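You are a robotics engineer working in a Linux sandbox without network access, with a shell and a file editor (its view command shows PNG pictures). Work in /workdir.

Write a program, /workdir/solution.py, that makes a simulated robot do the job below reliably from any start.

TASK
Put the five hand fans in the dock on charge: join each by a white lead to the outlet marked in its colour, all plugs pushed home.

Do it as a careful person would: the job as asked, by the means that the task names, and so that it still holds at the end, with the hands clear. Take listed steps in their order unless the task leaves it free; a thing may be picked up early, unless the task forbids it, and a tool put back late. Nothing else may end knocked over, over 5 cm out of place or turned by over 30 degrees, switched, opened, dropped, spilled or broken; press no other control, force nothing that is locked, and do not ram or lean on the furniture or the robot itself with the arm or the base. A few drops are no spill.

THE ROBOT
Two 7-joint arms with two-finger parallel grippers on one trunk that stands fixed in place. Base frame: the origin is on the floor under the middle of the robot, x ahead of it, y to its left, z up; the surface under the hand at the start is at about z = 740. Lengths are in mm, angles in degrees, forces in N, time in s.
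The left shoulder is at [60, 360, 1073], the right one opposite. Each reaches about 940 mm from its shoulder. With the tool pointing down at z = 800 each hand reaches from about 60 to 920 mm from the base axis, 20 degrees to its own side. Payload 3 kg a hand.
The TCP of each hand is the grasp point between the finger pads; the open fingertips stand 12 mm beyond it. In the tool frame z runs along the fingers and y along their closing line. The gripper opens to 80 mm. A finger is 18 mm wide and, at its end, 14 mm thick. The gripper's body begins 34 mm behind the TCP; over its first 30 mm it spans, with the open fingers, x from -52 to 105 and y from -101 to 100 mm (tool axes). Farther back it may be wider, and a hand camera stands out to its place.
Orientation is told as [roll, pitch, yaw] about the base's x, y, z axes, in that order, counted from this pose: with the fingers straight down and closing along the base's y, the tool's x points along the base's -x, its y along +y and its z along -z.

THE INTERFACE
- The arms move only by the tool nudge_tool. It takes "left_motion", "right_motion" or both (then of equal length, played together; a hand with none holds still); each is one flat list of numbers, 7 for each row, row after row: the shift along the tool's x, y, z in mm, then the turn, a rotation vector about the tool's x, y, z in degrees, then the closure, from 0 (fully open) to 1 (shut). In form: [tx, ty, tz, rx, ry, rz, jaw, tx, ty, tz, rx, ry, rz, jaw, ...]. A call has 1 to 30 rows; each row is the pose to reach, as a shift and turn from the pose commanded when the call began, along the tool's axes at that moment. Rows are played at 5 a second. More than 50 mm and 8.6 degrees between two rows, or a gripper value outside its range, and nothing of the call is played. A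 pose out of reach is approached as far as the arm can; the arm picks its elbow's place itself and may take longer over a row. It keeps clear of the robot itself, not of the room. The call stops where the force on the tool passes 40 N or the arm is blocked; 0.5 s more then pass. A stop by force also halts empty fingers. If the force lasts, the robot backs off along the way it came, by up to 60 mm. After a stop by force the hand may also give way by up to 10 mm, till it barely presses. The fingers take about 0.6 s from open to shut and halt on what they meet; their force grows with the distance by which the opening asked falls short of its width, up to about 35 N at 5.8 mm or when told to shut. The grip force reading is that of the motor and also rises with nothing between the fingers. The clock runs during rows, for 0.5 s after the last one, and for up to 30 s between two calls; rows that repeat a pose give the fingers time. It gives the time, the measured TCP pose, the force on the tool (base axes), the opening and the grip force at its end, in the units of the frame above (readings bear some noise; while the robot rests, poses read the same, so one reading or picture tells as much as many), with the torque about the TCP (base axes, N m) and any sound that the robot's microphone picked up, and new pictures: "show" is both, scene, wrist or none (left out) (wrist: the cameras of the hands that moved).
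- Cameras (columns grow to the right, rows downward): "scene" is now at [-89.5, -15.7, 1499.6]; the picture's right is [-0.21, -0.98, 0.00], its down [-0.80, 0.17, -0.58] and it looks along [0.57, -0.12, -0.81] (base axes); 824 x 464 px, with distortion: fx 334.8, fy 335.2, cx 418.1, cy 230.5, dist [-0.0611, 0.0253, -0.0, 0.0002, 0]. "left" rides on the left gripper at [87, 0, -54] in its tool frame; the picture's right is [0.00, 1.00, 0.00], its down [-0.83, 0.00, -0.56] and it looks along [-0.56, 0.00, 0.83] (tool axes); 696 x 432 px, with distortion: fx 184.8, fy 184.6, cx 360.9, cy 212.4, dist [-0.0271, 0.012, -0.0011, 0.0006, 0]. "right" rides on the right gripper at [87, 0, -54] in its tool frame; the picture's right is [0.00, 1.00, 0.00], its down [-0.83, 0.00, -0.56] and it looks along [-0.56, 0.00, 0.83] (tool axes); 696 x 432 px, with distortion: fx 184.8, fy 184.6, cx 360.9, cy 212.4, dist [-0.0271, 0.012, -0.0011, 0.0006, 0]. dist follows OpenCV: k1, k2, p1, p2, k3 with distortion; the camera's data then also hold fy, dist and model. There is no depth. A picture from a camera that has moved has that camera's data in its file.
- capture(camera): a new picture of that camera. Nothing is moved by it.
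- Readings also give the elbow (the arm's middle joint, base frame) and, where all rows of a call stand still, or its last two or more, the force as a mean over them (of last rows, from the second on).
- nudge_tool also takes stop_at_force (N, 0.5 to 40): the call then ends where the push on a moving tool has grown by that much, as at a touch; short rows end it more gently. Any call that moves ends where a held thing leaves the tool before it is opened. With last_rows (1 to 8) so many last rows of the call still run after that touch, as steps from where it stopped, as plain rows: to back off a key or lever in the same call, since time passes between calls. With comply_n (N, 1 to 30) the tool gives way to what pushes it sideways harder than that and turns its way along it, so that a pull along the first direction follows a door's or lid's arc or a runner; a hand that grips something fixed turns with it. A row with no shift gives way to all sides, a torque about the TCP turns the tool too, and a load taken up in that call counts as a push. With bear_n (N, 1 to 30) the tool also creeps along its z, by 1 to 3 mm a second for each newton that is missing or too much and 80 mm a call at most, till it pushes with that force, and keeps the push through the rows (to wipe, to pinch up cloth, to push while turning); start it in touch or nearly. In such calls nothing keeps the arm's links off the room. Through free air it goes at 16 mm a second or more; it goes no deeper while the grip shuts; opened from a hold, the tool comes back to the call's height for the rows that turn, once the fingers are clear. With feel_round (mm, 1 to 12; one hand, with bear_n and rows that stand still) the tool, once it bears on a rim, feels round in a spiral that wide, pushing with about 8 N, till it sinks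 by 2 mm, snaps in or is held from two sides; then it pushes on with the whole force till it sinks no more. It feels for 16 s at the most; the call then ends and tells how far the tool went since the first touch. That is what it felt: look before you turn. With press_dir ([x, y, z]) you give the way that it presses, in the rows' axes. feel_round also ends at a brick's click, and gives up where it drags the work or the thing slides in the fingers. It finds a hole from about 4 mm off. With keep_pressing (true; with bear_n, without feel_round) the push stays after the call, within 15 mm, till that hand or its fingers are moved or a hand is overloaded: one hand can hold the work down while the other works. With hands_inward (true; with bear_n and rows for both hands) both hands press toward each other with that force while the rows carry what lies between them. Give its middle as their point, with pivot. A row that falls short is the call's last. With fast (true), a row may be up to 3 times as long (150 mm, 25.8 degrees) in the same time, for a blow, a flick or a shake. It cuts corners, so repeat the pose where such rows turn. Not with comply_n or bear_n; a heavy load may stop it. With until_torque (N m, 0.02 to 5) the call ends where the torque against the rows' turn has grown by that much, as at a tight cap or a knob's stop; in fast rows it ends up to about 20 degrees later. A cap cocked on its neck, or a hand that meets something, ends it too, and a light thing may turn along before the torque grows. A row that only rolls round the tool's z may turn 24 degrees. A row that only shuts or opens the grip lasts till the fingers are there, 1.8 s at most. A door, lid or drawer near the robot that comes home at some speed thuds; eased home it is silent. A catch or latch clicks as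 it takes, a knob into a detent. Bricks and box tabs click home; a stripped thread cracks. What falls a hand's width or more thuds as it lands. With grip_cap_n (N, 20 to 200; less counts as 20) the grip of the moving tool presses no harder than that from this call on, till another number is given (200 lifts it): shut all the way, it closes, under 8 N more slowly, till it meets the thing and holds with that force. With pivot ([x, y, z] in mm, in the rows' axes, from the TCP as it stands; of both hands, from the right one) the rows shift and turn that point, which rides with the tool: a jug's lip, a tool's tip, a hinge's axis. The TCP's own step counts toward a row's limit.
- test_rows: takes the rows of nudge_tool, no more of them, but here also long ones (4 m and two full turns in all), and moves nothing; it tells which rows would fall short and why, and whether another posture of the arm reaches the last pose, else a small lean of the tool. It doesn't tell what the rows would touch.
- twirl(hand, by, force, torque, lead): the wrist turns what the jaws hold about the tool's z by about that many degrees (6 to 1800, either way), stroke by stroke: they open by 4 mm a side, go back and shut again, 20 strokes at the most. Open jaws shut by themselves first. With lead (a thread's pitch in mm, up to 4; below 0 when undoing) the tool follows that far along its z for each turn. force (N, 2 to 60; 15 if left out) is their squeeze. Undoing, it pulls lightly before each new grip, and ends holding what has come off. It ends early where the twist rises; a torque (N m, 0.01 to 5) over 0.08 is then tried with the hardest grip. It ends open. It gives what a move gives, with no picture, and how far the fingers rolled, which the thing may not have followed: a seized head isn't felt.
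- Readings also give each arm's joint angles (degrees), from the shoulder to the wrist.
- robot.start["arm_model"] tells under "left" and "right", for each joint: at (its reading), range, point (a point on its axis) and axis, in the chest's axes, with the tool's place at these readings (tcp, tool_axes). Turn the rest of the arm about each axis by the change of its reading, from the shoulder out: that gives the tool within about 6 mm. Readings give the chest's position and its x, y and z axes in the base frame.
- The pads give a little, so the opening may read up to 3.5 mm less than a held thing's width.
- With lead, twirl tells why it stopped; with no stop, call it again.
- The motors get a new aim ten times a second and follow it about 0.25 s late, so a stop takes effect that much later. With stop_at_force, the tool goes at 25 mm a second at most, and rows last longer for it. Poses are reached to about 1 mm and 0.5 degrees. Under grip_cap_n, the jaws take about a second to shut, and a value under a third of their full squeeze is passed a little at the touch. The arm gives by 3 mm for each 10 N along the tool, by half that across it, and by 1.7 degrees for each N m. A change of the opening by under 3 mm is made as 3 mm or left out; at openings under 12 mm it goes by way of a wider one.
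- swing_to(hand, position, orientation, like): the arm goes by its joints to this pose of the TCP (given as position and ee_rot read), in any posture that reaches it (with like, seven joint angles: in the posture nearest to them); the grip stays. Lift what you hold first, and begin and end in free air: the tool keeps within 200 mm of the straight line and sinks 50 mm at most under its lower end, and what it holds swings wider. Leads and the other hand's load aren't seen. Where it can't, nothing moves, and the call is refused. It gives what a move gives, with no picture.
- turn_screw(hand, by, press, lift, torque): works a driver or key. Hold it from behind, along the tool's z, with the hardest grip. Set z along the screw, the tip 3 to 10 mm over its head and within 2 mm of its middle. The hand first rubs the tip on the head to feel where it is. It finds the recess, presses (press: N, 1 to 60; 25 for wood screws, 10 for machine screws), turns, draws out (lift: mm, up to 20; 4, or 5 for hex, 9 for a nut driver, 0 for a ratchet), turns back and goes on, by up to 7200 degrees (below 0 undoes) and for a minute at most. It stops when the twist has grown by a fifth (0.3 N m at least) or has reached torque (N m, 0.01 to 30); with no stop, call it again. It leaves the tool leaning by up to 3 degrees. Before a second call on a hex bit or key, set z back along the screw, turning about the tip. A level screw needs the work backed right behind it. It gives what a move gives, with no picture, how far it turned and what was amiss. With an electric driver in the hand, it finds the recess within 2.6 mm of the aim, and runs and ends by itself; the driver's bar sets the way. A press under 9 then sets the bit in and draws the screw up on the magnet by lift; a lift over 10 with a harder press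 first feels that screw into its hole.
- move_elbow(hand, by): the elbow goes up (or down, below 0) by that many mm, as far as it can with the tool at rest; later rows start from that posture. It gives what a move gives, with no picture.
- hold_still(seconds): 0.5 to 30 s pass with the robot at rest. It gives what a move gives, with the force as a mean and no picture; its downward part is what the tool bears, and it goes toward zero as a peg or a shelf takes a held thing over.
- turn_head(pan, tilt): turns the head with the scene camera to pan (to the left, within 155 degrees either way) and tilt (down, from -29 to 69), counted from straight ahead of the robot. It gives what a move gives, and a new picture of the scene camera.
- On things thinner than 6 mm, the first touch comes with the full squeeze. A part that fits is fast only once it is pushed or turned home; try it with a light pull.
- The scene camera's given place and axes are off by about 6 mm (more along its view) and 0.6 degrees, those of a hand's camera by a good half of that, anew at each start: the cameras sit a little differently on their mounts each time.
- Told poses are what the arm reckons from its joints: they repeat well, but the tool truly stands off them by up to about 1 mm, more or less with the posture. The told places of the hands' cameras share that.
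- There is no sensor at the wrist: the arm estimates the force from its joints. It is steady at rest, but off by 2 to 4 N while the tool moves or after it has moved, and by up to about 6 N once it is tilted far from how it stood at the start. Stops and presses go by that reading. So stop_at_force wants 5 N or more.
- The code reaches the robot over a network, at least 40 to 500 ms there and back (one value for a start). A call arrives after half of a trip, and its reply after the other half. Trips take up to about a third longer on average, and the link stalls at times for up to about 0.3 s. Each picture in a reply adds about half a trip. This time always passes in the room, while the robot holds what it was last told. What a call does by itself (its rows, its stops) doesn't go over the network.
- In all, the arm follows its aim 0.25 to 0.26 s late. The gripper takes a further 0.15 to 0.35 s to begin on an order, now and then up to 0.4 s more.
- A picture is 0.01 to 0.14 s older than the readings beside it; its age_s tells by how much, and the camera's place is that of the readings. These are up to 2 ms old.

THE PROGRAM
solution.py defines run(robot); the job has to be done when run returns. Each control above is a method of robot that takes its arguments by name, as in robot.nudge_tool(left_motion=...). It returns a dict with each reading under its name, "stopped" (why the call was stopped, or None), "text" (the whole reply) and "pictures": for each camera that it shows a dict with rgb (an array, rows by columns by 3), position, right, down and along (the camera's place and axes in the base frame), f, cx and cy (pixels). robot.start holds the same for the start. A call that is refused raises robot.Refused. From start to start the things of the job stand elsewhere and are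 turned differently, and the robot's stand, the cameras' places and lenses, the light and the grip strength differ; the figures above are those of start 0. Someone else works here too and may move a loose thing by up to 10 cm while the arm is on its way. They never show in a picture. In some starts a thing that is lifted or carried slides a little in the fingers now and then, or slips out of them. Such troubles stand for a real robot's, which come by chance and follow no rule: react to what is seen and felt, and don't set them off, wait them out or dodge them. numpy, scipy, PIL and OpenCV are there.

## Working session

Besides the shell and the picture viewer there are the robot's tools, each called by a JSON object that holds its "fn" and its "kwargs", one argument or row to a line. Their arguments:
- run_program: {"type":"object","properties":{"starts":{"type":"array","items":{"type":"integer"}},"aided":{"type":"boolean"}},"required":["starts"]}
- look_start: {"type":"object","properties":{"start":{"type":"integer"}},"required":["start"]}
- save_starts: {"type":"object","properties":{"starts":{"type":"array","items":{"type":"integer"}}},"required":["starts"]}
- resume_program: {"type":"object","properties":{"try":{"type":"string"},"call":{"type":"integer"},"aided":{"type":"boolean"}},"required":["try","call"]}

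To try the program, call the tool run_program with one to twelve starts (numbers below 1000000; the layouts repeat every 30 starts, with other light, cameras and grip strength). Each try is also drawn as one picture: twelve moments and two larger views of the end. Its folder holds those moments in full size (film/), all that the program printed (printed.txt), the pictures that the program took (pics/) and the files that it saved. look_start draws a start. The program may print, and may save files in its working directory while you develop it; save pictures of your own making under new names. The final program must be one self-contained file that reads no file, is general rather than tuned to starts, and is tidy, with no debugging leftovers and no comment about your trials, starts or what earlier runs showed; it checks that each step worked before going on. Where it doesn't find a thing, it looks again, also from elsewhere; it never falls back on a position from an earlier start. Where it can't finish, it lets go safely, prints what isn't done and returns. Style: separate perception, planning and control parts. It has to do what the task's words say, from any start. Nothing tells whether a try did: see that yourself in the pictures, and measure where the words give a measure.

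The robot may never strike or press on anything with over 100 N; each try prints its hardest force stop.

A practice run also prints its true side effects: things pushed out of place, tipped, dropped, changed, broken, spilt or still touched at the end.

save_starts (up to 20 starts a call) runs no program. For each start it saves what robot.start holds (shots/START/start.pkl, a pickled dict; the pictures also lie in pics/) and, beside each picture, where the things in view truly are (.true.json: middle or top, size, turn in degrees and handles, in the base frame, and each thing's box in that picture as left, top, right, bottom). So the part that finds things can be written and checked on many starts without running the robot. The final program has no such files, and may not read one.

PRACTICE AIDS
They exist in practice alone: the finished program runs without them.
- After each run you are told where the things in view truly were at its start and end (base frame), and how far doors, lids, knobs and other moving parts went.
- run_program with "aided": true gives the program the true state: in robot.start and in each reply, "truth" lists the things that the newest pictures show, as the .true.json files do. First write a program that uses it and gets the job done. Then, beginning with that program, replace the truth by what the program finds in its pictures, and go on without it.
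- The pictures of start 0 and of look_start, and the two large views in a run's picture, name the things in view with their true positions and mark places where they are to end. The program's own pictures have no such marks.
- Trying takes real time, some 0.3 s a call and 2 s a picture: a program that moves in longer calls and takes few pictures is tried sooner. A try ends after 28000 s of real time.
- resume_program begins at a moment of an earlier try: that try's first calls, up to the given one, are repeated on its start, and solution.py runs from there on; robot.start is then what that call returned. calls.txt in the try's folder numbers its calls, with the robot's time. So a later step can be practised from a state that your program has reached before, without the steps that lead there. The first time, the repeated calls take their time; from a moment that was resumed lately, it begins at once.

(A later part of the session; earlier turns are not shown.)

```bash
cd /workdir; cat src/f_plan.py
```

```text
# ============================================================================
# Planning
# ============================================================================

# A plug is taken with the hand leaning back over its cord, and put in with the hand leaning forward.
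GRASP_TILT = -48.0
INSERTION_TILT = {LARGE: 42.0, SMALL: 39.5}   # the lesser keeps the camera off the hub
GRASP_BACK = {LARGE: 6.0, SMALL: 7.0}      # how far behind the plug's middle the TCP goes
CLEAN = 7.0                                # a grasp that costs less has a good hold and takes no cord with it
TRAVEL_HEIGHT = 175.0                      # of the TCP over the table
TETHER_REACH = 278.0                       # how far from one plugged end the other may be laid down
LANDING_X = -130.0                         # where, in the dock's frame, a hanging plug is let down
RUN_IN = 22.0                              # a plug is drawn forward as it is laid down, which straightens its cord
HANGING = 40.0                             # how far behind the TCP the cord hangs from a plug in the leaning grasp


@dataclass
class Station:
    """A pose of the TCP. The yaw isn't wrapped, so it tells which way round the wrist goes."""
    p: np.ndarray
    yaw: float = 0.0
    tilt: float = 0.0
    roll: float = 0.0

    @property
    def angles(self):
        return vec(self.yaw, self.tilt, self.roll)

    @property
    def pose(self):
        return Pose(self.p, tool_axes(*self.angles))

    def shifted(self, shift):
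        return replace(self, p=self.p + shift)

    def at_height(self, z):
        return replace(self, p=vec(self.p[0], self.p[1], z))

    def toward(self, other, share):
        return Station(self.p + share * (other.p - self.p), *(self.angles + share * (other.angles - self.angles)))

    def following(self, before, after):
        """This station, moved over the table as a plug is from one pose to another."""
        swing = wrap(heading(after.R[:, 0]) - heading(before.R[:, 0]))
        return Station(after.p + turn(0, 0, swing) @ (self.p - before.p), self.yaw + swing, self.tilt).at_height(self.p[2])


def camera_station(place, yaw=0.0, tilt=CAMERA_DOWN_TILT):
    return Station(place - tool_axes(yaw, tilt) @ CAMERA_IN_TOOL, yaw, tilt)


def wrist_yaw(hand, yaw):
    """The equal yaw that lies in this wrist's range."""
    return SIDE[hand] * ((SIDE[hand] * yaw + 215) % 360 - 215)


def fingertip_depth(tilt):
    """How far the fingers' lowest edge lies below the TCP."""
    return 12 * np.cos(np.radians(tilt)) + 9 * abs(np.sin(np.radians(tilt)))


@lru_cache
def hand_points(opening, shut_to=None):
    """Points on the underside of the hand, with the fingers' way from this opening to a narrower one."""
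    inside = (opening if shut_to is None else shut_to + 3) / 2
    fingers = [(x, side * y, z) for side in (1, -1) for z, half, inner, outer in
               ((12, 9, 0, 14), (8, 9, 0, 14.5), (2, 9, 0, 15), (-4, 9, 0, 15), (-10, 10, 2, 21), (-16, 11, 4, 27),
                (-25, 12, 5, 31))
               for x in np.linspace(-half, half, 5) for y in np.linspace(inside + inner, opening / 2 + outer, 6)]
    body = [(x, y, z) for y in np.linspace(-106, 106, 28)
            for x, z in ((0, -32), (-23, -32), (23, -32), (-32, -42), (32, -42), (-34, -62), (34, -62))]
    block = [(x, y, z) for y in np.linspace(-27, 27, 9) for x, z in ((-42, -43), (-52, -43), (-52, -52), (-53, -65),
                                                                     (-54, -80), (-47, -110), (-47, -135))]
    camera = [(x, y, z) for y in (-18, 0, 18) for x, z in ((55, -52), (74, -50), (91, -44), (110, -66))]
    return np.array(fingers + body + block + camera, float)


def obstacles(dock, holes):
    """Boxes, in the dock's frame, round the dock and the plugs that stand in these holes."""
    return DOCK_BOXES + [(p - (9, 12, 0), p + (9, 12, 48)) for p in map(dock.frame.local, holes)]


class Relief:
    """Heights over the table of all that is in the hand's way when it goes for one plug, or for a cord."""

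    def __init__(self, survey, leads, plug=None, with_own_cord=True):
        self.survey, self.table = survey, survey.dock.table
        self.heights = np.where(survey.white > 0.6, 2 * CORD_RADIUS, -np.inf).astype(np.float32)
        self.without([plug] if plug else [])
        for lead in sorted(leads, key=lambda lead: plug not in lead.plugs):
            if lead.cord is not None and plug not in lead.plugs:
                self._stroke(lead.cord, 2, 2 * CORD_RADIUS)
            elif lead.cord is not None and not with_own_cord:
                near, far = np.array_split(lead.cord if plug is lead.small else lead.cord[::-1], 2)
                self._stroke(near, 11, -np.inf)
                self._stroke(far, 4, 2 * CORD_RADIUS)
        for other in survey.plugs:
            if other is not plug:
                self._stroke(other.spine(7)[1:-1], other.shape.body[1] - 3, 2 * other.pose.p[2] - other.lowest
                             - self.table + 1)
        x, y = np.meshgrid(survey.XS, survey.YS, indexing="ij")
        for low, high in survey.boxes:
            inside = (x > low[0] - 2) & (x < high[0] + 2) & (y > low[1] - 2) & (y < high[1] + 2)
            self.heights[inside] = np.maximum(self.heights[inside], high[2] + HUB_HEIGHT + 1.5)

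    def _stroke(self, points, width, height):
        mask = np.zeros(self.heights.shape, np.uint8)
        line = np.column_stack(self.survey.cell(np.array(points))[::-1]).astype(np.int32)
        cv2.polylines(mask, [line], False, 1, int(round(width / Survey.CELL)))
        self.heights[mask > 0] = height

    def without(self, plugs, cord=None):
        """Count these plugs, and this cord, as taken away."""
        for plug in plugs:
            self._stroke([plug.tail - 6 * plug.axis, plug.pose.p + 17 * plug.axis], plug.shape.body[1] + 9, -np.inf)
        if cord is not None:
            self._stroke(cord, 11, -np.inf)
        return self

    def blockage(self, points):
        """Per set of points: (how many touch cords alone, how deep the deepest lies in something taller)."""
        heights = self.heights[self.survey.cell(points)]
        depth = heights - (points[..., 2] - self.table)
        tall = heights > 2 * CORD_RADIUS
        return ((depth > 0) & ~tall).sum(-1), np.where(tall, np.maximum(depth, 0), 0).max(-1)


@dataclass
class Grasp:
    station: Station
    opening: float
    cost: float = 0.0
    slack: float = 0.0      # for a grasp on a cord, how much of it lies between the fingers and the plug


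def leaning_station(hand, plug, table, askew=0.0):
    """Where the hand takes a plug so that it can put it in. The fingers straighten a plug that lies askew."""
    yaw = heading(plug.axis) + 180 + askew
    place = plug.pose.p + GRASP_BACK[plug.shape] * direction(yaw)
    return Station(vec(place[0], place[1], table + fingertip_depth(GRASP_TILT)), wrist_yaw(hand, yaw), GRASP_TILT)


def leaning_grasp(hand, plug, relief):
    """The leaning grasp, if the plug lies flat on bare table and the hand has room; else None."""
    width = plug.shape.body[1]
    bed = lying(plug.shape, plug.pose.p, heading(plug.axis), relief.table - 3).apply(
        [(x, side * (width / 2 + y), 0) for x in range(-16, 23, 3) for y in (2, 4, 6) for side in (1, -1)])
    if plug.roll > 15 or abs(plug.pitch) > 6 or plug.lowest > relief.table + 2.5 or relief.blockage(bed)[0] > 2:
        return None
    for askew, gap in ((0, 5), (0, 3), (8, 5), (-8, 5)):
        station = leaning_station(hand, plug, relief.table, askew)
        cords, depth = relief.blockage(station.pose.apply(hand_points(width + 2 * gap, width)))
        if cords < 3 and depth == 0 and -130 < SIDE[hand] * station.yaw < 125:
            return Grasp(station, width + 2 * gap)
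    return None


def faces_tip(station, plug):
    """Whether the camera is on the side of the plug's tip, as in the leaning grasp."""
    return direction(station.yaw) @ plug.axis < 0


def upright_grasps(hand, plug, relief, leans=(0, -15, 15)):
    """Grasps from above that have room, best first. Those that touch no cord cost less than CLEAN."""
    grasps, width = [], plug.shape.body[2 if plug.on_edge else 1]
    for along, rise, flip, lean, gap in itertools.product((0, -5, 5, -10, 10), (1.2, 4.3), (180, 0), leans, (5, 3)):
        place = plug.pose.p + along * plug.axis
        height = max(relief.table, place[2] - plug.shape.body[2] / 2 - 2) + rise + fingertip_depth(lean)
        station = Station(vec(place[0], place[1], height), wrist_yaw(hand, heading(plug.axis) + flip), lean)
        cords, depth = relief.blockage(station.pose.apply(hand_points(width + 2 * gap, width)))
        if depth == 0:
            cost = min(cords, 12) + 0.1 * cords + 0.15 * abs(along) + 2.5 * (rise - 1.2) + 0.08 * abs(lean)
            grasps.append(Grasp(station, width + 2 * gap, cost + 0.5 * (5 - gap)))
    return sorted(grasps, key=lambda grasp: grasp.cost + CLEAN / 2 * (not faces_tip(grasp.station, plug)))


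def cord_grasps(hand, cord, evidence, relief):
    """Grasps from above on a cord, given from its plug on, that have room and take nothing else; best first."""
    grasps, dock = [], relief.survey.dock
    local = dock.frame.local(cord)
    for k in range(1, len(cord) - 2):
        way, height = unit(cord[k + 2] - cord[k - 1]), cord[k, 2] - relief.table
        if evidence[max(k - 2, 0):k + 3].mean() < 0.55 or abs(way[2]) > 0.9 or local[k, 0] < dock.edge + 14:
            continue
        for swing, overlap, opening in itertools.product((0, -25, 25, 180, 155, 205), (9, 4.5, 0.5), (22, 13)):
            tips = max(height - overlap, 0.0) if height > 7 else 0.0
            station = Station(vec(*cord[k, :2], relief.table + tips + fingertip_depth(0)),
                              wrist_yaw(hand, heading(way) + swing))
            cords, depth = relief.blockage(station.pose.apply(hand_points(opening, 8.0)))
            if depth == 0 and cords < 3:
                cost = (0.1 * k * CORD_STEP + 0.1 * abs(wrap(2 * swing)) + 0.02 * abs(station.yaw) + 2 * cords
                        + 0.7 * (9 - overlap) + 3 * (opening < 20) * (1 + (height > 7)) + 4 * (local[k, 0] > 10))
                grasps.append(Grasp(station, opening, cost, (k + 1) * CORD_STEP))
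    return sorted(grasps, key=lambda grasp: grasp.cost)


def hauling_way(hand, grasp, plug, way, place, relief, tether):
    """Stations by which a plug is lifted on its cord, which runs this way in the fingers, and laid down at a place.

    None if the cord's other end would be pulled."""
    start, axis, hang = grasp.station, place.R[:, 0], grasp.slack + plug.shape.length
    yaw = start.yaw + np.clip(wrap(heading(-axis) - heading(way)), -70, 70)
    yaw = yaw if wrist_yaw(hand, yaw) == yaw else start.yaw
    tip = vec(*(place.p + axis * plug.shape.length / 2)[:2], relief.table + fingertip_depth(0))
    below = np.vstack([np.linspace(a, b, 30) for a, b in ((plug.pose.p, start.p), (start.p, tip))])
    height = min(hang, 130.0) + max(relief.blockage(np.column_stack([below[:, :2], np.full(60, relief.table)]))[1], 0)
    laying = [Station(tip - back * axis + up * UP, yaw) for back, up in
              ((18, height), (18, 0.8 * min(hang, 130.0)), (0.65 * hang, 0.45 * min(hang, 130.0)), (0.95 * hang, 5.0))]
    for k, station in enumerate(laying):
        depth = relief.blockage(station.pose.apply(hand_points(grasp.opening + 8)))[1]
        laying[k] = station.shifted((depth + 8) * (depth > 0) * UP)
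    stations = [start.at_height(max(laying[0].p[2], start.p[2] + 20))] + laying
    if tether is None or all(np.linalg.norm(s.p - tether - 35 * UP) < CORD_LENGTH - 45 - grasp.slack for s in stations):
        return stations
    return None


def leaning_over(start, goal, table):
    """Stations by which the fingers, on both sides of a plug, go from an upright grasp to the leaning one."""
    stations = [start.toward(replace(goal, yaw=start.yaw), share) for share in np.linspace(0, 1, 8)[1:]]
    return [station.at_height(table + fingertip_depth(station.tilt) + 2.0) for station in stations]


def scrapes(hand, plug, relief):
    """Strokes of a fingertip's edge that draw a flat plug out to where it can be grasped, best first.

    Each is (station, shift)."""
    width, top, options = plug.shape.body[1], 2 * plug.pose.p[2] - plug.lowest, []
    track = [(x, y, 0) for x in np.linspace(-0.4, 0.45, 10) * plug.shape.length for y in np.linspace(0, 1, 10)]
    for yaw, length in itertools.product(heading(plug.axis) + vec(90, -90), (14, 22, 30)):
        shift = -length * direction(yaw)
        swept = vec(*plug.pose.p[:2], relief.table + 1) + np.array(track) @ [
            direction(heading(plug.axis)), shift * (1 + (width / 2 + 3) / length), UP]
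        cords, depth = relief.blockage(swept)
        grasps = [upright_grasps(hand, Plug(plug.shape, plug.pose.shifted(shift * (1 + error / length))), relief, (0,))
                  for error in (-3, 1)]
        cost = 0.1 * length + np.mean([min([grasp.cost for grasp in some], default=np.inf) for some in grasps])
        if depth > 0 or cost > CLEAN + 3:
            continue
        for tilt, beyond, along in itertools.product((30, 24, 18), (2.0, 0.5, -1.0), (0, 7, -7)):
            edge = plug.pose.p + (width / 2 + beyond) * direction(yaw) + along * plug.axis
            edge[2] = top - 3.2
            start = Station(edge - tool_axes(yaw, tilt) @ (9, 0, 12), wrist_yaw(hand, yaw), tilt)
            hull = start.pose.apply(hand_points(3.0)) + np.linspace(0, 1, 4)[:, None, None] * shift
            if relief.blockage(hull.reshape(-1, 3))[1] == 0:
                options.append((cost + 0.3 * cords - 1.5 * beyond + 0.15 * abs(along) - 0.05 * tilt
                                + 0.01 * abs(start.yaw), start, shift))
    return [option[1:] for option in sorted(options, key=lambda option: option[0])]


def bearing(dock, socket, points):
    """The direction from a socket to these points: 0 toward the table's front, more than 0 to the left."""
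    local = dock.frame.local(points) - dock.frame.local(socket)
    return np.degrees(np.arctan2(local[..., 1], -local[..., 0]))


def resting_places(hand, plug, lead, relief, span, hole, avoid, reach=TETHER_REACH):
    """(cost, pose), best first, in which a plug could be laid on bare table with room for the hand to lean over.

    span is the range of x in the dock's frame; hole, if any, is the next that its lead goes into; avoid lists
    (point, radius) of places to keep away from. A cord that is pushed back, kinked or turned far would spring or
    twist."""
    dock, shape, tether = relief.survey.dock, plug.shape, lead.socket
    anchor = tether if lead.cord is None else lead.cord[len(lead.cord) // 2]
    anchor = plug.tail - 150 * plug.axis if anchor is None else anchor
    spots = plane_grid(dock.frame, np.arange(*span, 10.0), np.arange(-450, 451, 15.0), -HUB_HEIGHT)
    spots = spots.reshape(-1, 3)
    spots = spots[relief.survey.known[relief.survey.cell(spots)] & (SIDE[hand] * spots[:, 1] > -270)]
    if tether is not None:
        spots = spots[np.linalg.norm(spots - tether, axis=1) < reach]
    distance = np.linalg.norm(spots - plug.pose.p, axis=1)
    penalty = (0.1 * distance + 0.3 * np.maximum(distance - 150, 0)
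               + sum(20.0 * (np.linalg.norm(spots - point, axis=1) < radius) for point, radius in avoid))
    if hole is not None:
        penalty += 0.4 * np.maximum(abs(spots - hole)[:, 1] - 250, 0)
    if tether is None:
        penalty += 0.25 * np.maximum(np.linalg.norm(plug.pose.p - anchor) - np.linalg.norm(spots - anchor, axis=1), 0)
        penalty += 30 * plug.on_edge * (distance < 60)
    elif plug.on_edge:      # an arch of cord that leans to one side twists it; drawn taut to the other side, it doesn't
        wanted = -np.copysign(25, bearing(dock, tether, plug.pose.p))
        penalty += 3 * abs(bearing(dock, tether, spots) - wanted) + reach - np.linalg.norm(spots - tether, axis=1)
    else:
        penalty += 0.6 * np.maximum(abs(bearing(dock, tether, spots)) - 20, 0)
    bed = plane_grid(Pose(vec(0, 0, 0.5), np.eye(3)), np.arange(-30, 30, 3.5), np.arange(-30, 31, 3.5)).reshape(-1, 3)
    hull, options = hand_points(shape.body[1] + 12) * (1, 1.02, 1), []
    for yaw in SIDE[hand] * np.arange(-105, 106, 15):
        model = Plug(shape, lying(shape, (0, 0), yaw + 180, 0))
        leaning = leaning_station(hand, model, 0).shifted(-3 * model.axis)
        points = np.vstack([bed @ model.pose.R.T, leaning.pose.apply(hull),
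                            Station(vec(0, 0, 13), yaw).pose.apply(hull)])
        cords, depth = relief.blockage(spots[:, None] + points[points[:, 2] < 90])
        trailing = anchor - (spots - 25 * model.axis)
        kink = abs(wrap(np.degrees(np.arctan2(trailing[:, 1], trailing[:, 0])) - yaw))
        swing = abs(wrap(yaw + 180 - heading(plug.axis)))
        shoulder = np.linalg.norm((spots - 130 * model.axis - SHOULDER * (1, SIDE[hand], 1))[:, :2], axis=1)
        cost = (penalty + 4 * np.minimum(cords, 10) + 0.5 * cords + 100 * (depth > 0) + 5 * depth
                + 0.08 * swing + 0.5 * max(swing - 50, 0) * (not plug.on_edge)
                + 0.3 * np.maximum(kink - 25, 0) + 0.03 * abs(yaw) + 0.2 * max(SIDE[hand] * yaw - 75, 0)
                + 0.5 * np.maximum(shoulder - 630, 0) + 0.5 * np.maximum(300 - shoulder, 0))
        options += [(cost[i], lying(shape, spots[i], yaw + 180, relief.table)) for i in np.argsort(cost)[:2]]
    return sorted(options, key=lambda option: option[0])


def insertion_station(hole, held, dock, height, tilt=None):
    """The station at which the held plug (given in tool axes) stands upright with its tip this high over a hole."""
    if tilt is None:
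        tilt = 90 - np.degrees(np.arctan2(held.axis[2], held.axis[0]))
    tip = held.pose.p + held.axis * held.shape.length / 2
    return Station(hole + height * UP - tool_axes(dock.yaw, tilt) @ tip, dock.yaw, tilt)


def landing_place(relief, socket):
    """A bare place in front of a socket on which the other plug of its lead can be let down."""
    dock = relief.survey.dock
    row = dock.frame.local(socket)[1]
    wanted = row + 0.3 * np.clip(row, -FAN_PITCH, FAN_PITCH) * (abs(row) < 1.5 * FAN_PITCH)
    ys = wanted + np.arange(-60, 61, 10)
    spots = plane_grid(dock.frame, [LANDING_X], ys, -HUB_HEIGHT)[0]
    bed = plane_grid(Pose(0.5 * UP, dock.frame.R), np.arange(-20, 70, 3), np.arange(-35, 36, 3)).reshape(-1, 3)
    cords, depth = relief.blockage(spots[:, None] + bed)
    return spots[np.argmin(0.3 * abs(ys - wanted) + np.minimum(cords, 40) + 3 * depth)]


def dangling_way(start, over, foot, landing):
    """Stations from a leaning grasp to over a hole, by which the lead is lifted over foot till it hangs free, which
    parts it from other leads and undoes its coils, and is let down with its other plug on the landing place."""
    def above(place, height):
        return replace(start, p=vec(*place[:2], landing[2] + height) - HANGING * direction(start.yaw))
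    top = CORD_LENGTH + LARGE.length + 50
    lifted, down = above(foot, 250), above(landing, top - 70)
    return [start.toward(lifted, 0.35).at_height(landing[2] + 125), lifted, above(foot, top), *[above(landing, top)] * 6,
            down, down.toward(over, 0.4).at_height(landing[2] + 285), down.toward(over, 0.8).at_height(landing[2] + 205)]


def over_lane(dock, socket, lane, height, span):
    """The point over a lane, this high over the table, that is span away from the plug that stands in a socket."""
    x, row, z = dock.frame.local(socket)
    aside, rise = np.clip(lane - row, -130, 130), height - HUB_HEIGHT - z - 33
    return dock.frame.apply((x - np.sqrt(span ** 2 - aside ** 2 - rise ** 2), row + aside, height - HUB_HEIGHT))


def into_lane(dock, lead, start):
    """The station, if one is needed, that takes a lifted plug round to its lane while its cord is still slack."""
    astray = abs(dock.frame.local(start.p)[1] - lead.lane) > 35
    return [replace(start, p=over_lane(dock, lead.socket, lead.lane, 125, 210))] * int(astray)


def arching_way(start, over, lead, dock):
    """Stations from a leaning grasp to over a hole, by which a cord that is plugged into a fan at its other end is
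    lifted clear of the fan's loop."""
    high = replace(start.toward(over, 0.45), p=over_lane(dock, lead.socket, lead.lane, 265, 266))
    return low_way(start, over) + into_lane(dock, lead, start) + [high, over.at_height(lead.socket[2] + 175)]


def carrying_way(start, end, axis, lift, lead, dock):
    """Stations by which a plug is taken to where it lies along this axis, with its cord lifted over things."""
    last = [end.shifted(lift * UP), end.shifted(10 * UP)]
    if lead.socket is None:
        extra = np.clip(0.5 * np.linalg.norm(end.p - start.p) - lift, 0, 50)
        return [start.shifted((lift + extra) * UP),
                end.shifted((lift + extra) * UP - (RUN_IN + 0.4 * extra) * axis)] + last
    taut = [replace(station, p=over_lane(dock, lead.socket, lane, 190, 275))
            for station, lane in ((start, lead.lane), (end, dock.frame.local(end.p)[1]))]
    return [start.shifted(lift * UP)] + into_lane(dock, lead, start) + taut + last


def low_way(start, over):
    return [start.shifted(100 * UP + 26 * unit(over.p - start.p))]


def transfer_ways(start, over, lead, dock, landing):
    """The ways by which a plug of this lead can go from a leaning grasp to over its hole, best first."""
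    if lead.socket is not None:
        return [arching_way(start, over, lead, dock), low_way(start, over)]
    x, y, z = dock.frame.local(lead.middle)
    foot = dock.frame.apply((np.clip(x, LANDING_X, -50), y, z))
    return [dangling_way(start, over, landing + share * (foot - landing), landing) for share in (1, 0.5, 0)] + [
        low_way(start, over)]


def next_fan(fans, dock):
    """Middle fans first, and none whose large plug would stand where the camera must go for a later one."""
    def blocks(fan):
        outlet = ROW[dock.outlet_of_fan[fan]] * OUTLET_PITCH
        return any(abs(outlet - ROW[other] * FAN_PITCH) < 30 for other in fans if other != fan)
    return min(fans, key=lambda fan: (blocks(fan), abs(ROW[fan]), fan))


def lead_for(fan, fans, leads, dock):
    """Of the leads that fall to this fan's side when all are shared out along the row, the one farthest in front."""
    places = dock.frame.local([lead.middle for lead in leads])
    doubts = [(lead.doubt + 150 * (len(lead.plugs) < 2)) ** 2 for lead in leads]
    cost = (places[:, 1] - FAN_PITCH * ROW[fans, None]) ** 2 + doubts
    cost[fans.index(fan)] -= 1e7
    shares = [j for i, j in zip(*linear_sum_assignment(cost)) if np.sign(ROW[fans[i]]) == np.sign(ROW[fan])]
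    return leads[min(shares, key=lambda j: dock.frame.local([plug.pose.p for plug in leads[j].plugs])[:, 0].mean())]
```

```bash
cd /workdir; cat src/a_base.py src/g_ctl.py
```

```text
"""Put five hand fans on charge: join each to the outlet of its colour with a white lead.

Parts: shapes of things, perception, planning, control, and the job itself.
Lengths are in mm, angles in degrees, forces in N; points are in the base frame.
"""
import contextlib
import copy
import itertools
from dataclasses import dataclass, replace
from functools import cached_property, lru_cache

import cv2
import numpy as np
from scipy import ndimage, sparse
from scipy.linalg import block_diag
from scipy.optimize import least_squares, linear_sum_assignment
from scipy.sparse.csgraph import dijkstra
from scipy.spatial.transform import Rotation


# ============================================================================
# Geometry and the shapes of things
# ============================================================================

UP = np.array([0.0, 0.0, 1.0])
SIDE = {"left": 1, "right": -1}
SHOULDER = np.array([60.0, 360.0, 1073.0])      # the left one
TOOL_DOWN = np.diag([-1.0, 1.0, -1.0])
CAMERA_IN_TOOL = np.array([87.0, 0.0, -54.0])
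CAMERA_DOWN_TILT = -34.0     # tool tilt at which the wrist camera looks straight down
FULL_OPENING = 80.0

# The dock's frame: origin on top of the hub at its middle outlet, x toward the fans, y along the rows.
ROW = np.arange(2, -3, -1)
OUTLET_PITCH, FAN_PITCH = 45.0, 110.0
HUB_HEIGHT, PLATE_HEIGHT = 34.0, 8.0
LABEL_X, LABEL_SIZE = -21.0, (13.0, 33.0)
RIM_SIZE = (6.2, 13.6)
SOCKET_X, SOCKET_Z, SOCKET_SIZE = 117.0, 6.5, (3.3, 9.0)
# Boxes round the hub, the plate, and each fan's loop, handle, cradle and head.
DOCK_BOXES = [((-29, -120, -HUB_HEIGHT), (28, 120, 1)), ((26, -296, -HUB_HEIGHT), (240, 296, PLATE_HEIGHT - HUB_HEIGHT))]
DOCK_BOXES += [((x0, k * FAN_PITCH - half, -HUB_HEIGHT), (x1, k * FAN_PITCH + half, top)) for k in ROW
               for x0, x1, half, top in ((29, 52, 17, 4), (50, 130, 18, 9), (54, 81, 27, -7), (127, 226, 52, 17))]
CORD_LENGTH, CORD_RADIUS = 350.0, 2.0


def rounded_bar(start, end, width, thickness, radius):
    angles = np.radians(np.arange(15, 360, 30))
    y = np.sign(np.cos(angles)) * (width / 2 - radius) + 1.03 * radius * np.cos(angles)
    z = np.sign(np.sin(angles)) * (thickness / 2 - radius) + 1.03 * radius * np.sin(angles)
    return np.array([(x, a, b) for x in (start, end) for a, b in zip(y, z)])


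@dataclass(frozen=True)
class PlugShape:
    """Length, width and thickness of the metal tip and of the body; length and width of the cord's sleeve."""
    name: str
    tip: tuple
    body: tuple
    sleeve: tuple

    @property
    def length(self):
        return self.tip[0] + self.body[0] + self.sleeve[0]

    @cached_property
    def parts(self):
        """Corners of tip, body and sleeve in the plug's frame: x toward the tip, y across its width."""
        front = self.length / 2
        neck, back = front - self.tip[0], self.sleeve[0] - front
        return [rounded_bar(neck, front, *self.tip[1:], 0.6), rounded_bar(back, neck, *self.body[1:], 1.8),
                rounded_bar(-front, back, self.sleeve[1], self.sleeve[1], self.sleeve[1] / 2)]


LARGE = PlugShape("large", (9.0, 12.0, 4.5), (28.0, 17.0, 9.0), (9.0, 7.0))
SMALL = PlugShape("small", (7.0, 8.3, 2.5), (24.0, 13.0, 7.5), (9.0, 6.0))


def vec(*values):
    return np.array(values, float)


def unit(v):
    return np.asarray(v, float) / np.linalg.norm(v)


def turn(*rotvec):
    return Rotation.from_rotvec(rotvec, degrees=True).as_matrix()


def rotvec_of(matrix):
    return Rotation.from_matrix(matrix).as_rotvec(degrees=True)


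def wrap(angle):
    return (angle + 180.0) % 360.0 - 180.0


def heading(v):
    return np.degrees(np.arctan2(v[1], v[0]))


def direction(angle):
    return vec(np.cos(np.radians(angle)), np.sin(np.radians(angle)), 0.0)


def box_corners(low, high):
    return np.array(list(itertools.product(*zip(low, high))), float)


def tool_axes(yaw=0.0, tilt=0.0, roll=0.0):
    """Fingers down, then swung forward by tilt (the camera's side goes low), sideways by roll, and turned by yaw."""
    return Rotation.from_euler("yxz", (-tilt, roll, yaw), degrees=True).as_matrix() @ TOOL_DOWN


@dataclass
class Pose:
    p: np.ndarray
    R: np.ndarray

    def apply(self, points):
        return self.p + np.asarray(points, float) @ self.R.T

    def local(self, points):
        return (np.asarray(points, float) - self.p) @ self.R

    def __matmul__(self, other):
        return Pose(self.apply(other.p), self.R @ other.R)

    def inverse(self):
        return Pose(-self.p @ self.R, self.R.T)

    def shifted(self, shift):
        return Pose(self.p + shift, self.R)

    def nudged(self, change):
        """Shifted by change[:3] along, and turned by change[3:] about, its own axes."""
        return Pose(self.apply(change[:3]), self.R @ turn(*change[3:]))


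def finger_hulls(opening):
    """Convex pieces of both fingers, in tool axes."""
    sections = [(12, 9, 0, 14), (-4, 9, 0, 15), (-16, 11, 4, 27), (-34, 13, 6, 34)]
    hulls = []
    for side in (1, -1):
        rings = [[(sx * x, side * (opening / 2 + y), z) for sx in (1, -1) for y in (inner, outer)]
                 for z, x, inner, outer in sections]
        hulls += [np.array(a + b, float) for a, b in zip(rings, rings[1:])]
    return hulls


# ============================================================================
# Control
# ============================================================================

OUT_OF_REACH = "out of reach"


class Setback(Exception):
    """A step didn't work out; the job looks again and goes on from what it finds."""


class Arm:
    """One arm with its gripper and camera."""

    def __init__(self, robot, hand):
        self.robot, self.hand, self.side = robot, hand, SIDE[hand]
        self.shoulder = SHOULDER * (1, self.side, 1)
        self.reply = robot.start
        self.mount = np.zeros(6)
        self.dock = None
        self.snapped = False            # whether a plug has been heard to go home
        self.opening = min(self.width, FULL_OPENING)
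        self.station = Station(np.zeros(3))
        self._adopt_pose()

    @property
    def pose(self):
        angles = Rotation.from_euler("xyz", self.reply[self.hand + "_ee_rot"], degrees=True)
        return Pose(vec(*self.reply[self.hand + "_position"]), angles.as_matrix() @ TOOL_DOWN)

    @property
    def width(self):
        return self.reply[self.hand + "_grip_width"]

    @property
    def force(self):
        return vec(*self.reply[self.hand + "_contact_force"])

    def _adopt_pose(self):
        """Count from the measured pose, as the robot does after a stop."""
        self.aim = self.pose
        pitch, roll, yaw = Rotation.from_matrix(self.aim.R @ TOOL_DOWN).as_euler("yxz", degrees=True)
        self.station = Station(self.aim.p, self.station.yaw + wrap(yaw - self.station.yaw), -pitch, roll)

    def _note(self, reply):
        self.reply = reply
        self.snapped |= any(line.startswith("heard") and "snap" in line for line in reply["text"].splitlines())
        debug_reply(self, reply)  #DBG

    def _path(self, stations, step, angle):
        path, here = [], self.station
        for goal in stations:
            swing = np.linalg.norm(goal.angles - here.angles)
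            count = max(1, int(np.ceil(max(np.linalg.norm(goal.p - here.p) / step, swing / angle))))
            path += [here.toward(goal, (k + 1) / count) for k in range(count)]
            here = goal
        return path

    def _rows(self, path):
        closure = 1 - self.opening / FULL_OPENING
        rows = [(*self.aim.local(s.p), *rotvec_of(self.aim.R.T @ s.pose.R), closure) for s in path]
        return {self.hand + "_motion": [float(value) for row in rows for value in row]}

    def can_follow(self, *stations):
        for step, angle in ((100, 25), (200, 45), (400, 90)):
            path = self._path(stations, step, angle)
            if len(path) <= 30:
                try:
                    return "fall short" not in self.robot.test_rows(**self._rows(path))["text"]
                except self.robot.Refused:
                    break
        return False

    def move(self, *stations, step=40.0, rest=1, **options):
        """Go through these stations. Returns why the move ended early, or None."""
        path = self._path(stations, step, 7.5)
        path += path[-1:] * rest
        for start in range(0, len(path), 20):
            part = path[start:start + 20]
            try:
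                self._note(self.robot.nudge_tool(**self._rows(part), **options))
            except self.robot.Refused as refusal:
                self._adopt_pose()
                return str(refusal)
            self.station, self.aim = part[-1], part[-1].pose
            short = OUT_OF_REACH in self.reply["text"] or np.linalg.norm(self.pose.p - self.aim.p) > 12
            if self.reply["stopped"] or short:
                self._adopt_pose()
                return self.reply["stopped"] or (OUT_OF_REACH if short else None)
        return None

    def go(self, *stations, **options):
        """A move that has to get through."""
        why = self.move(*stations, **options)
        if why:
            debug("stopped", why[:90], self.force)  #DBG
            raise Setback(f"the {self.hand} arm didn't get through")

    def close_in(self, target, heights, **options):
        """Come down over a target by stages, each making up for what the arm missed sideways in the last."""
        offset = np.zeros(3)
        for height in heights:
            self.go(target.shifted(height * UP + offset), step=14, **options)
            offset = offset + np.clip(0.9 * (target.p - self.pose.p) * (1, 1, 0), -2, 2)
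        return target.shifted(offset)

    def open(self, opening):
        self.opening = opening
        self.move(self.station, rest=2)

    def shut(self, gently=False):
        """Shut the fingers. Returns the width of what they hold."""
        self.opening = 0.0
        for _ in range(2):
            if not self.move(self.station, rest=6 if gently else 2, grip_cap_n=20 if gently else 200):
                break
        return self.width

    def ease_wrist(self, goal, *stations):
        """Go to goal in a posture from which the further stations are in reach. If need be the wrist is taken round
        first: the hand leans back, turns aside, leans forward again and turns back."""
        detours = [[]] + [[replace(goal, tilt=tilt), replace(goal, tilt=tilt, yaw=goal.yaw + swing),
                           replace(goal, yaw=goal.yaw + swing)]
                          for tilt in (10, -15) for swing in (40, -40, 70, -70, 100, -100)]
        for further in (stations, stations, stations[:1]):
            detour = next((way for way in detours if self.can_follow(*way, goal, *further)), None)
            debug("ease", detour and detour[1].angles, self.reply[self.hand + "_joint angles"]) if detour != [] else 0  #DBG
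            if detour is not None and not self.move(*detour, goal, step=16, rest=2) and self.can_follow(*further):
                return
        self.go(goal, step=16, rest=2)

    def look(self):
        reply = self.robot.capture(camera=self.hand)
        view = View(reply["pictures"][self.hand], self.mount, self.pose, self.width)
        debug_view(self, reply, view)  #DBG
        return view

    def _swing(self, place):
        like = [-self.side * heading(place - self.shoulder), -20, 0, 145, 0, 58, 0]
        try:
            self._note(self.robot.swing_to(hand=self.hand, position=[float(v) for v in place],
                                           orientation=[0.0, 0.0, 0.0], like=[float(v) for v in like]))
        except self.robot.Refused:
            return False
        self.station = Station(place)
        self._adopt_pose()
        return np.linalg.norm(self.pose.p - place) < 20

    def withdraw(self, place):
        """Rise clear of everything and swing to this place, into the posture in the middle of the joints' ranges."""
        high = self.station.at_height(max(self.station.p[2], place[2]))
        unfolded = high.shifted(150 * unit((high.p - self.shoulder) * (1, 1, 0)))
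        for station in (high, replace(high, tilt=0.0), unfolded, replace(unfolded, tilt=0.0),
                        high.toward(Station(place), 0.5), Station(place), None):
            if station:
                self.move(station, rest=0)
            if (self.pose.p[2] > place[2] - 50 or not station) and self._swing(place):
                return
            debug("withdraw failed", self.pose.p, self.reply[self.hand + "_joint angles"])  #DBG
        if np.linalg.norm(self.pose.p - place) > 40:
            raise Setback(f"the {self.hand} arm couldn't draw back")
```

```bash
cd /workdir; cat src/e_table.py src/e_trail.py
```

```text
# ============================================================================
# Perception: the leads on the table
# ============================================================================

STEPS = np.array([(3, 0), (3, 1), (2, 1), (2, 2), (1, 2), (1, 3)])
STEPS = np.vstack([STEPS @ np.linalg.matrix_power([[0, 1], [-1, 0]], k) for k in range(4)])
STEP_ANGLES = np.degrees(np.arctan2(STEPS[:, 1], STEPS[:, 0]))


def oriented(profile, angle, radius):
    """A filter kernel from a profile(along, across), in cells."""
    x, y = np.mgrid[-radius:radius + 1, -radius:radius + 1]
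    c, s, _ = direction(angle)
    return profile(c * x + s * y, c * y - s * x).astype(np.float32)


def cord_profile(along, across):
    kernel = (1 - (across / 1.3) ** 2) * np.exp(-0.5 * (across / 1.3) ** 2 - 0.5 * (along / 2.0) ** 2)
    return np.where(kernel > 0, kernel / kernel[kernel > 0].sum(), -kernel / kernel[kernel < 0].sum())


def plug_profile(along, across):
    body = (abs(along) < 6.5) & (abs(across) < 2.3)
    flanks = (abs(along) < 9) & (abs(across) > 5.5) & (abs(across) < 7.5)
    beyond = (abs(along) > 11.5) & (abs(along) < 14) & (abs(across) > 1.5) & (abs(across) < 5)
    return body / body.sum() - 0.35 * flanks / flanks.sum() - 0.35 * beyond / beyond.sum()


class Survey:
    """What some pictures from above show on the table: white cells, the run of cords, and the plugs."""
    CELL = 2.0
    WELL_SEEN = 450.0       # the cost (distance times slant) up to which a view is trusted to show every plug
    XS, YS = np.arange(-280.0, 300.0, CELL), np.arange(-640.0, 640.0, CELL)

    def __init__(self, views, dock, boxes=DOCK_BOXES):
        self.dock, self.boxes, self.pictures = dock, boxes, views
        self.views = [view.without([dock.frame.apply(box_corners(*box)) for box in boxes]) for view in views]
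        grid = plane_grid(dock.frame, self.XS, self.YS, CORD_RADIUS + 1 - HUB_HEIGHT)
        self.cost = np.full(grid.shape[:2], np.inf)
        self.white = np.zeros(grid.shape[:2], np.float32)
        self.colour = np.zeros(grid.shape, np.float32)
        self.ridge = np.zeros((len(STEPS) // 2,) + grid.shape[:2], np.float32)
        seeds = []
        for view in self.views:
            seeds += self._add(view, grid)
        self.known = np.isfinite(self.cost)
        self.plugs = self._identify(seeds)

    def _add(self, view, grid):
        ray = view.camera.p - grid
        slant = np.linalg.norm(ray, axis=2) / ray[..., 2]
        valid = view.sees(grid) & (slant < 2.2)
        level = np.where(valid, view.sample(grid, view.whiteness), 9).astype(np.float32)
        ground = cv2.morphologyEx(level, cv2.MORPH_OPEN, np.ones((21, 21), np.uint8))
        white = np.clip((level - ground - 0.25) / 0.5, 0, 1) * valid
        inside = cv2.distanceTransform(valid.astype(np.uint8), cv2.DIST_L2, 3)
        cost = np.where(valid, slant ** 2 * ray[..., 2] + 60 * np.maximum(5 - inside, 0), np.inf)
        better = cost < self.cost
        self.cost[better], self.white[better] = cost[better], white[better]
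        self.colour[better] = view.sample(grid)[better]
        for k, ridge in enumerate(self.ridge):
            ridge[better] = cv2.filter2D(white, -1, oriented(cord_profile, STEP_ANGLES[k], 5))[better]
        angles = np.arange(0, 180, 15)
        match = np.array([cv2.filter2D(white, -1, oriented(plug_profile, a, 15)) for a in angles])
        top = match.max(0)
        cells = np.argwhere((top > 0.62) & (top == ndimage.maximum_filter(top, 9)))
        return [(cost[i, j], i, j, angles[np.argmax(match[:, i, j])]) for i, j in cells]

    def _identify(self, seeds):
        found, tried = [], []
        for cost, i, j, angle in sorted(seeds):
            place = self.place((i, j))
            settled = any(p.score > 0.6 and np.linalg.norm(p.spine(7)[1:-1] - place, axis=1).min() < 11 for p in found)
            poor = cost > min(1.6 * self.cost[i, j], self.WELL_SEEN + 150)
            if settled or poor or any(np.linalg.norm(place - t) < 3 for t in tried):
                continue
            tried.append(place)
            plug = identify_plug(self.views, place, self.dock.yaw + angle, self.dock.table)
            if plug and plug.score > 0.38:
                found.append(plug)
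        plugs = []
        for plug in sorted(found, key=lambda p: -p.score):
            if all(np.linalg.norm(plug.spine(7)[2:-2, None] - p.spine(7)[1:-1], axis=2).min() > 7 for p in plugs):
                plugs.append(plug)
        return plugs

    def place(self, cells):
        cells = np.asarray(cells)
        return self.dock.frame.apply(np.stack([self.XS[cells[..., 0]], self.YS[cells[..., 1]],
                                               np.full(cells.shape[:-1], CORD_RADIUS - HUB_HEIGHT)], -1))

    def cell(self, points):
        local = self.dock.frame.local(points)
        return tuple(np.clip(np.rint((local[..., k] - axis[0]) / self.CELL), 0, len(axis) - 1).astype(int)
                     for k, axis in enumerate((self.XS, self.YS)))

    def shows_well(self, point):
        return self.cost[self.cell(point)] < self.WELL_SEEN

    def front_edge(self):
        """The table's near edge, as x in the dock's frame: the first marked change of colour toward the robot."""
        shades = np.log(self.colour + 20)
        bare = self.known & (self.white < 0.1)
        rows = [i for i, x in enumerate(self.XS) if x < -90 and bare[i].sum() > 60]
        profile = np.array([np.median(shades[i][bare[i]], axis=0) for i in rows])
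        change = np.linalg.norm(profile[4:] - profile[:-4], axis=1)
        marked = (change > 0.35 * change.max()) & (change == ndimage.maximum_filter(change, 9))
        return self.XS[rows[2 + np.flatnonzero(marked)[-1]]]

    @cached_property
    def _network(self):
        """A graph of (cell, heading) in which steps along a cord are cheap and bends and gaps are dear."""
        passable = cv2.dilate((self.white > 0.4).astype(np.uint8), np.ones((5, 5), np.uint8))
        passable[:4] = passable[-4:] = passable[:, :4] = passable[:, -4:] = 0
        cells = np.argwhere(passable)
        number = np.full(passable.shape, -1)
        number[tuple(cells.T)] = np.arange(len(cells))
        sources, targets, costs, n = [], [], [], len(STEPS)
        for k, step in enumerate(STEPS):
            start = np.flatnonzero(number[tuple((cells + step).T)] >= 0)
            trail = [tuple((cells[start] + np.rint(step * share).astype(int)).T) for share in (0.5, 1.0)]
            lack = np.mean([1 - np.clip(self.ridge[k % (n // 2)][t] / 0.6, 0, 1) for t in trail], axis=0)
            gap = np.mean([1 - self.white[t] for t in trail], axis=0)
            cost = np.linalg.norm(step) * self.CELL * (0.1 + lack ** 2 + 4 * gap ** 2)
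            for bend in range(-2, 3):
                sources.append(start * n + (k + bend) % n)
                targets.append(number[trail[1]] * n + k)
                costs.append(cost + 0.8 * bend ** 2 + 0.5 * (abs(bend) > 1))
        graph = sparse.csr_matrix((np.concatenate(costs), (np.concatenate(sources), np.concatenate(targets))),
                                  shape=(len(cells) * n,) * 2)
        return cells, graph

    def _nodes(self, plug, sign):
        cells, _ = self._network
        near = np.flatnonzero(np.linalg.norm((self.place(cells) - plug.tail)[:, :2], axis=1) < 3.5)
        ways = np.flatnonzero(abs(wrap(STEP_ANGLES + self.dock.yaw - heading(sign * plug.axis))) < 25)
        return (near[:, None] * len(STEPS) + ways).ravel()

    def trace(self, plug, others):
        """For each other plug, (doubt, points) of the best run of cord from this plug to it."""
        cells, graph = self._network
        sources = self._nodes(plug, -1)
        runs = [(np.inf, None)] * len(others)
        if len(sources):
            cost, before, _ = dijkstra(graph, indices=sources, min_only=True, return_predecessors=True, limit=400)
            for k, other in enumerate(others):
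                ends = self._nodes(other, 1)
                if len(ends) and np.isfinite(cost[ends].min()):
                    path = [ends[np.argmin(cost[ends])]]
                    while before[path[-1]] >= 0:
                        path.append(before[path[-1]])
                    points = self.place(cells[np.array(path[::-1]) // len(STEPS)])
                    length = np.linalg.norm(np.diff(points, axis=0), axis=1).sum()
                    runs[k] = (cost[path[0]] - 0.1 * length + 0.5 * abs(length - CORD_LENGTH), points)
        return runs


def plug_at(view, plug):
    """A plug as one close picture shows it where it was seen before, or None if it isn't there."""
    seen = best_of(refit([view], Plug(plug.shape, plug.pose.shifted(shift * plug.axis)), (4, 3, 2, 1.5))
                   for shift in (0, -3, 3))
    if seen.score > 0.5 and apart(seen, plug) < 6:
        return seen
    return plug if rate_filling([view], Plug(plug.shape, plug.pose, 1.0)).score > 0.55 else None


def plug_near(view, plug, dock):
    """A plug that may have slid and swung a little since it was laid down flat, or None."""
    found = [refit([view], Plug(plug.shape, plug.pose.shifted(shift * plug.axis)), (4, 3, 2, 1.5))
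             for shift in (0, -4, 4, -8, 8)]
    if best_of(found).score < 0.7:
        found += [other for other in Survey([view], dock).plugs if other.shape is plug.shape and apart(other, plug) < 35]
    return best_of(found) if best_of(found).score > 0.35 else None


@dataclass(eq=False)
class Lead:
    """A lead's plugs, as far as they lie on the table, and the run of its cord where it could be followed."""
    small: Plug = None
    large: Plug = None
    cord: np.ndarray = None
    doubt: float = 0.0
    socket: np.ndarray = None       # where its small plug is home, once it is
    lane: float = 0.0               # from then on, the y in the dock's frame over which its cord can be lifted

    def plug(self, shape):
        return self.small if shape is SMALL else self.large

    @property
    def plugs(self):
        return [plug for plug in (self.small, self.large) if plug]

    @property
    def middle(self):
        if self.cord is not None:
            return self.cord.mean(0)
        return np.mean([plug.tail - 60 * plug.axis for plug in self.plugs], axis=0)


def apart(a, b, limit=np.inf):
    """How unlike two plugs lie."""
    if not (a and b):
        return limit
    return min(np.linalg.norm(a.pose.p - b.pose.p) + 0.2 * abs(wrap(heading(a.axis) - heading(b.axis))), limit)


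def unlike(a, b):
    return apart(a.small, b.small, 100) + apart(a.large, b.large, 100)


def pair_plugs(survey, earlier):
    """Group the plugs into leads: by the run of the cords, by lying side by side, and by the earlier grouping.

    Plugs that were seen earlier and lie where this survey shows little are kept."""
    plugs = survey.plugs + [old for lead in earlier for old in lead.plugs if not survey.shows_well(old.pose.p)
                            and all(np.linalg.norm(old.pose.p - p.pose.p) > 16 for p in survey.plugs)]
    smalls, larges = ([p for p in plugs if p.shape is shape] for shape in (SMALL, LARGE))
    starts = [Lead(small) for small in smalls] + [Lead(socket=old.socket) for old in earlier if old.socket is not None]
    runs = [survey.trace(small, larges) for small in smalls]
    cost = np.full((len(starts) + len(larges),) * 2, 60.0)
    cost[len(starts):, len(larges):] = 0
    for (i, start), (j, large) in itertools.product(enumerate(starts), enumerate(larges)):
        if start.small:
            beside = start.small.pose.local(large.pose.p)
            hints = [0.3 * unlike(Lead(start.small, large), old) for old in earlier]
            hints.append(5 + 2 * np.hypot(beside[0], abs(beside[1]) - 38)
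                         + 60 * np.linalg.norm(start.small.axis - large.axis))
            cost[i, j] = 0.7 * min(runs[i][j][0], 130) + min(60, *hints) + 40 * (1.5 - start.small.score - large.score)
            if min(start.small.score, large.score) > 0.6 and apart(start.small, large) < CORD_LENGTH:
                cost[i, j] = min(cost[i, j], 105 + 0.08 * cost[i, j])
        else:
            seen = tether_evidence(survey, large, start.socket) if large in survey.plugs else 0.4
            debug("  tether", survey.dock.frame.local(large.pose.p)[:2].round(), seen) if seen and large in survey.plugs else 0  #DBG
            cost[i, j] = (15 + 100 * max(0.75 - large.score, 0) + 170 * max(0.62 - seen, 0)
                          + 200 * (np.linalg.norm(large.tail - start.socket) > CORD_LENGTH + 40))
            for old in earlier:
                mine = old.socket is start.socket
                cost[i, j] += 0.15 * apart(large, old.large, 200) if mine else 35 * (apart(large, old.large) < 10)
    leads = []
    for i, j in zip(*linear_sum_assignment(cost)):
        lead = starts[i] if i < len(starts) else Lead()
        lead.large, lead.doubt = larges[j] if j < len(larges) else None, cost[i, j]
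        if lead.small and lead.large and runs[i][j][0] < 100:
            lead.cord = runs[i][j][1]
        if lead.socket is not None or sum(plug.score for plug in lead.plugs) > 0.58:
            leads.append(lead)
    return leads


# ============================================================================
# Perception: a cord in space
# ============================================================================

CORD_STEP = 5.0
HIGHEST_ARCH = 125.0        # over the hub
BENDS = np.array([(0, 0, 0)] + [size * direction(a) for size, count in ((0.14, 6), (0.34, 9))
                                for a in np.arange(count) * 360 / count])[:, :2]


def inside_boxes(points, boxes, margin=0.0):
    low, high = np.array(boxes, float).transpose(1, 0, 2)
    return ((points[..., None, :] > low - margin) & (points[..., None, :] < high + margin)).all(-1).any(-1)


def cord_evidence(views, points, ways):
    """How clearly the pictures show a white cord through these points along these ways, from 0 to 1."""
    total, weights = np.zeros(len(points)), np.full(len(points), 0.25)
    for view in views:
        pixels = view.project(points)
        along = view.project(points + ways) - pixels
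        distance = np.linalg.norm(points - view.camera.p, axis=1)
        across = along[:, ::-1] * (1, -1) / (np.linalg.norm(along, axis=1)[:, None] + 1e-9)
        across *= (1.6 + CORD_RADIUS * view.focal[0] / np.maximum(view.camera.local(points)[:, 2], 40))[:, None]
        grid = (pixels + across * vec(0, -1, 1, -0.45, 0.45)[:, None, None]).astype(np.float32)
        middle, left, right, *flanks = cv2.remap(view.whiteness, grid, None, cv2.INTER_LINEAR)
        lighter = np.clip((middle - np.maximum(left, right)) / 0.3, 0, 1)
        borders = [np.clip(np.maximum(abs(flank - beside), middle - beside) / 0.2, 0, 1)
                   for flank, beside in zip(flanks, (left, right))]
        pale = np.clip((middle - view.white_level + 1.05) / 0.35, 0, 1)
        weight = cv2.remap(view.clear, grid[:1], None, cv2.INTER_NEAREST)[0] * np.minimum(220 / distance, 1) ** 3
        total += weight * pale * (0.2 + 0.35 * lighter + 0.45 * borders[0] * borders[1])
        weights += weight
    return total / weights


def follow_cord(views, dock, start, way, length, goal=None):
    """The run of the cord that leaves this point this way, by a beam search through all the pictures.

    With a goal, it has to end there. Returns its points and the evidence for each."""
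    points, ways, merit, trail = start[None], way[None], np.zeros(1), []
    for left in np.arange(length - CORD_STEP, -1, -CORD_STEP):
        side = np.cross(ways, np.where(abs(ways[:, 2:]) < 0.8, UP, UP[::-1]))
        side /= np.linalg.norm(side, axis=1)[:, None]
        ways = (ways[:, None] + BENDS @ np.stack([side, np.cross(ways, side)], 1)).reshape(-1, 3)
        ways /= np.linalg.norm(ways, axis=1)[:, None]
        parents, bends = np.divmod(np.arange(len(ways)), len(BENDS))
        points = points[parents] + CORD_STEP * ways
        local, evidence = dock.frame.local(points), cord_evidence(views, points, ways)
        solid = inside_boxes(local, DOCK_BOXES[:2], -2) | (local[:, 2] < 0.5 - HUB_HEIGHT) & (local[:, 0] > dock.edge)
        merit = merit[parents] + evidence - 1.5 * (BENDS[bends] ** 2).sum(1) - solid - (local[:, 2] > HIGHEST_ARCH)
        if goal is not None:
            merit -= 0.1 * np.maximum(np.linalg.norm(points - goal, axis=1) - 0.97 * left - 12, 0)
        order = np.argsort(-merit)[:3000]
        cells = np.rint(np.hstack([points[order] / 1.5, ways[order] / 0.3])).astype(np.int64) @ 1009 ** np.arange(6)
        keep = order[np.sort(np.unique(cells, return_index=True)[1])[:450]]
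        points, ways, merit = points[keep], ways[keep], merit[keep]
        trail.append((parents[keep], points, evidence[keep]))
    index, run = 0, []
    for parents, points, evidence in reversed(trail):
        run.append((*points[index], evidence[index]))
        index = parents[index]
    run = np.array(run[::-1])
    return run[:, :3], run[:, 3]


def follow_tether(survey, plug, socket):
    return follow_cord(survey.pictures, survey.dock, plug.tail, -plug.axis, CORD_LENGTH - 25, socket + 55 * UP)


def tether_evidence(survey, plug, socket):
    """How clearly a cord runs from this plug on the table to the plug that stands in this socket, from 0 to 1."""
    if np.linalg.norm(plug.tail - socket - 55 * UP) > CORD_LENGTH - 15:
        return 0.0
    _, evidence = follow_tether(survey, plug, socket)
    return (evidence.mean() + evidence[:40].mean()) / 2


def find_lane(survey, plug, socket):
    """The y, in the dock's frame, toward which a plugged cord can be lifted without catching under a fan's loop:
    the side on which it passes the loops if it lies low there, else that of its free plug."""
    cord, evidence = follow_tether(survey, plug, socket)
    cord, row = survey.dock.frame.local(cord), survey.dock.frame.local(socket)[1]
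    k = np.argmax(cord[:, 0] > 12)
    debug("  lane", cord[k], evidence[:k + 1].mean())  #DBG
    if k and cord[k, 2] < 15 and evidence[:k + 1].mean() > 0.5:
        return row + 1.5 * (cord[k, 1] - row)
    return cord[0, 1]
```

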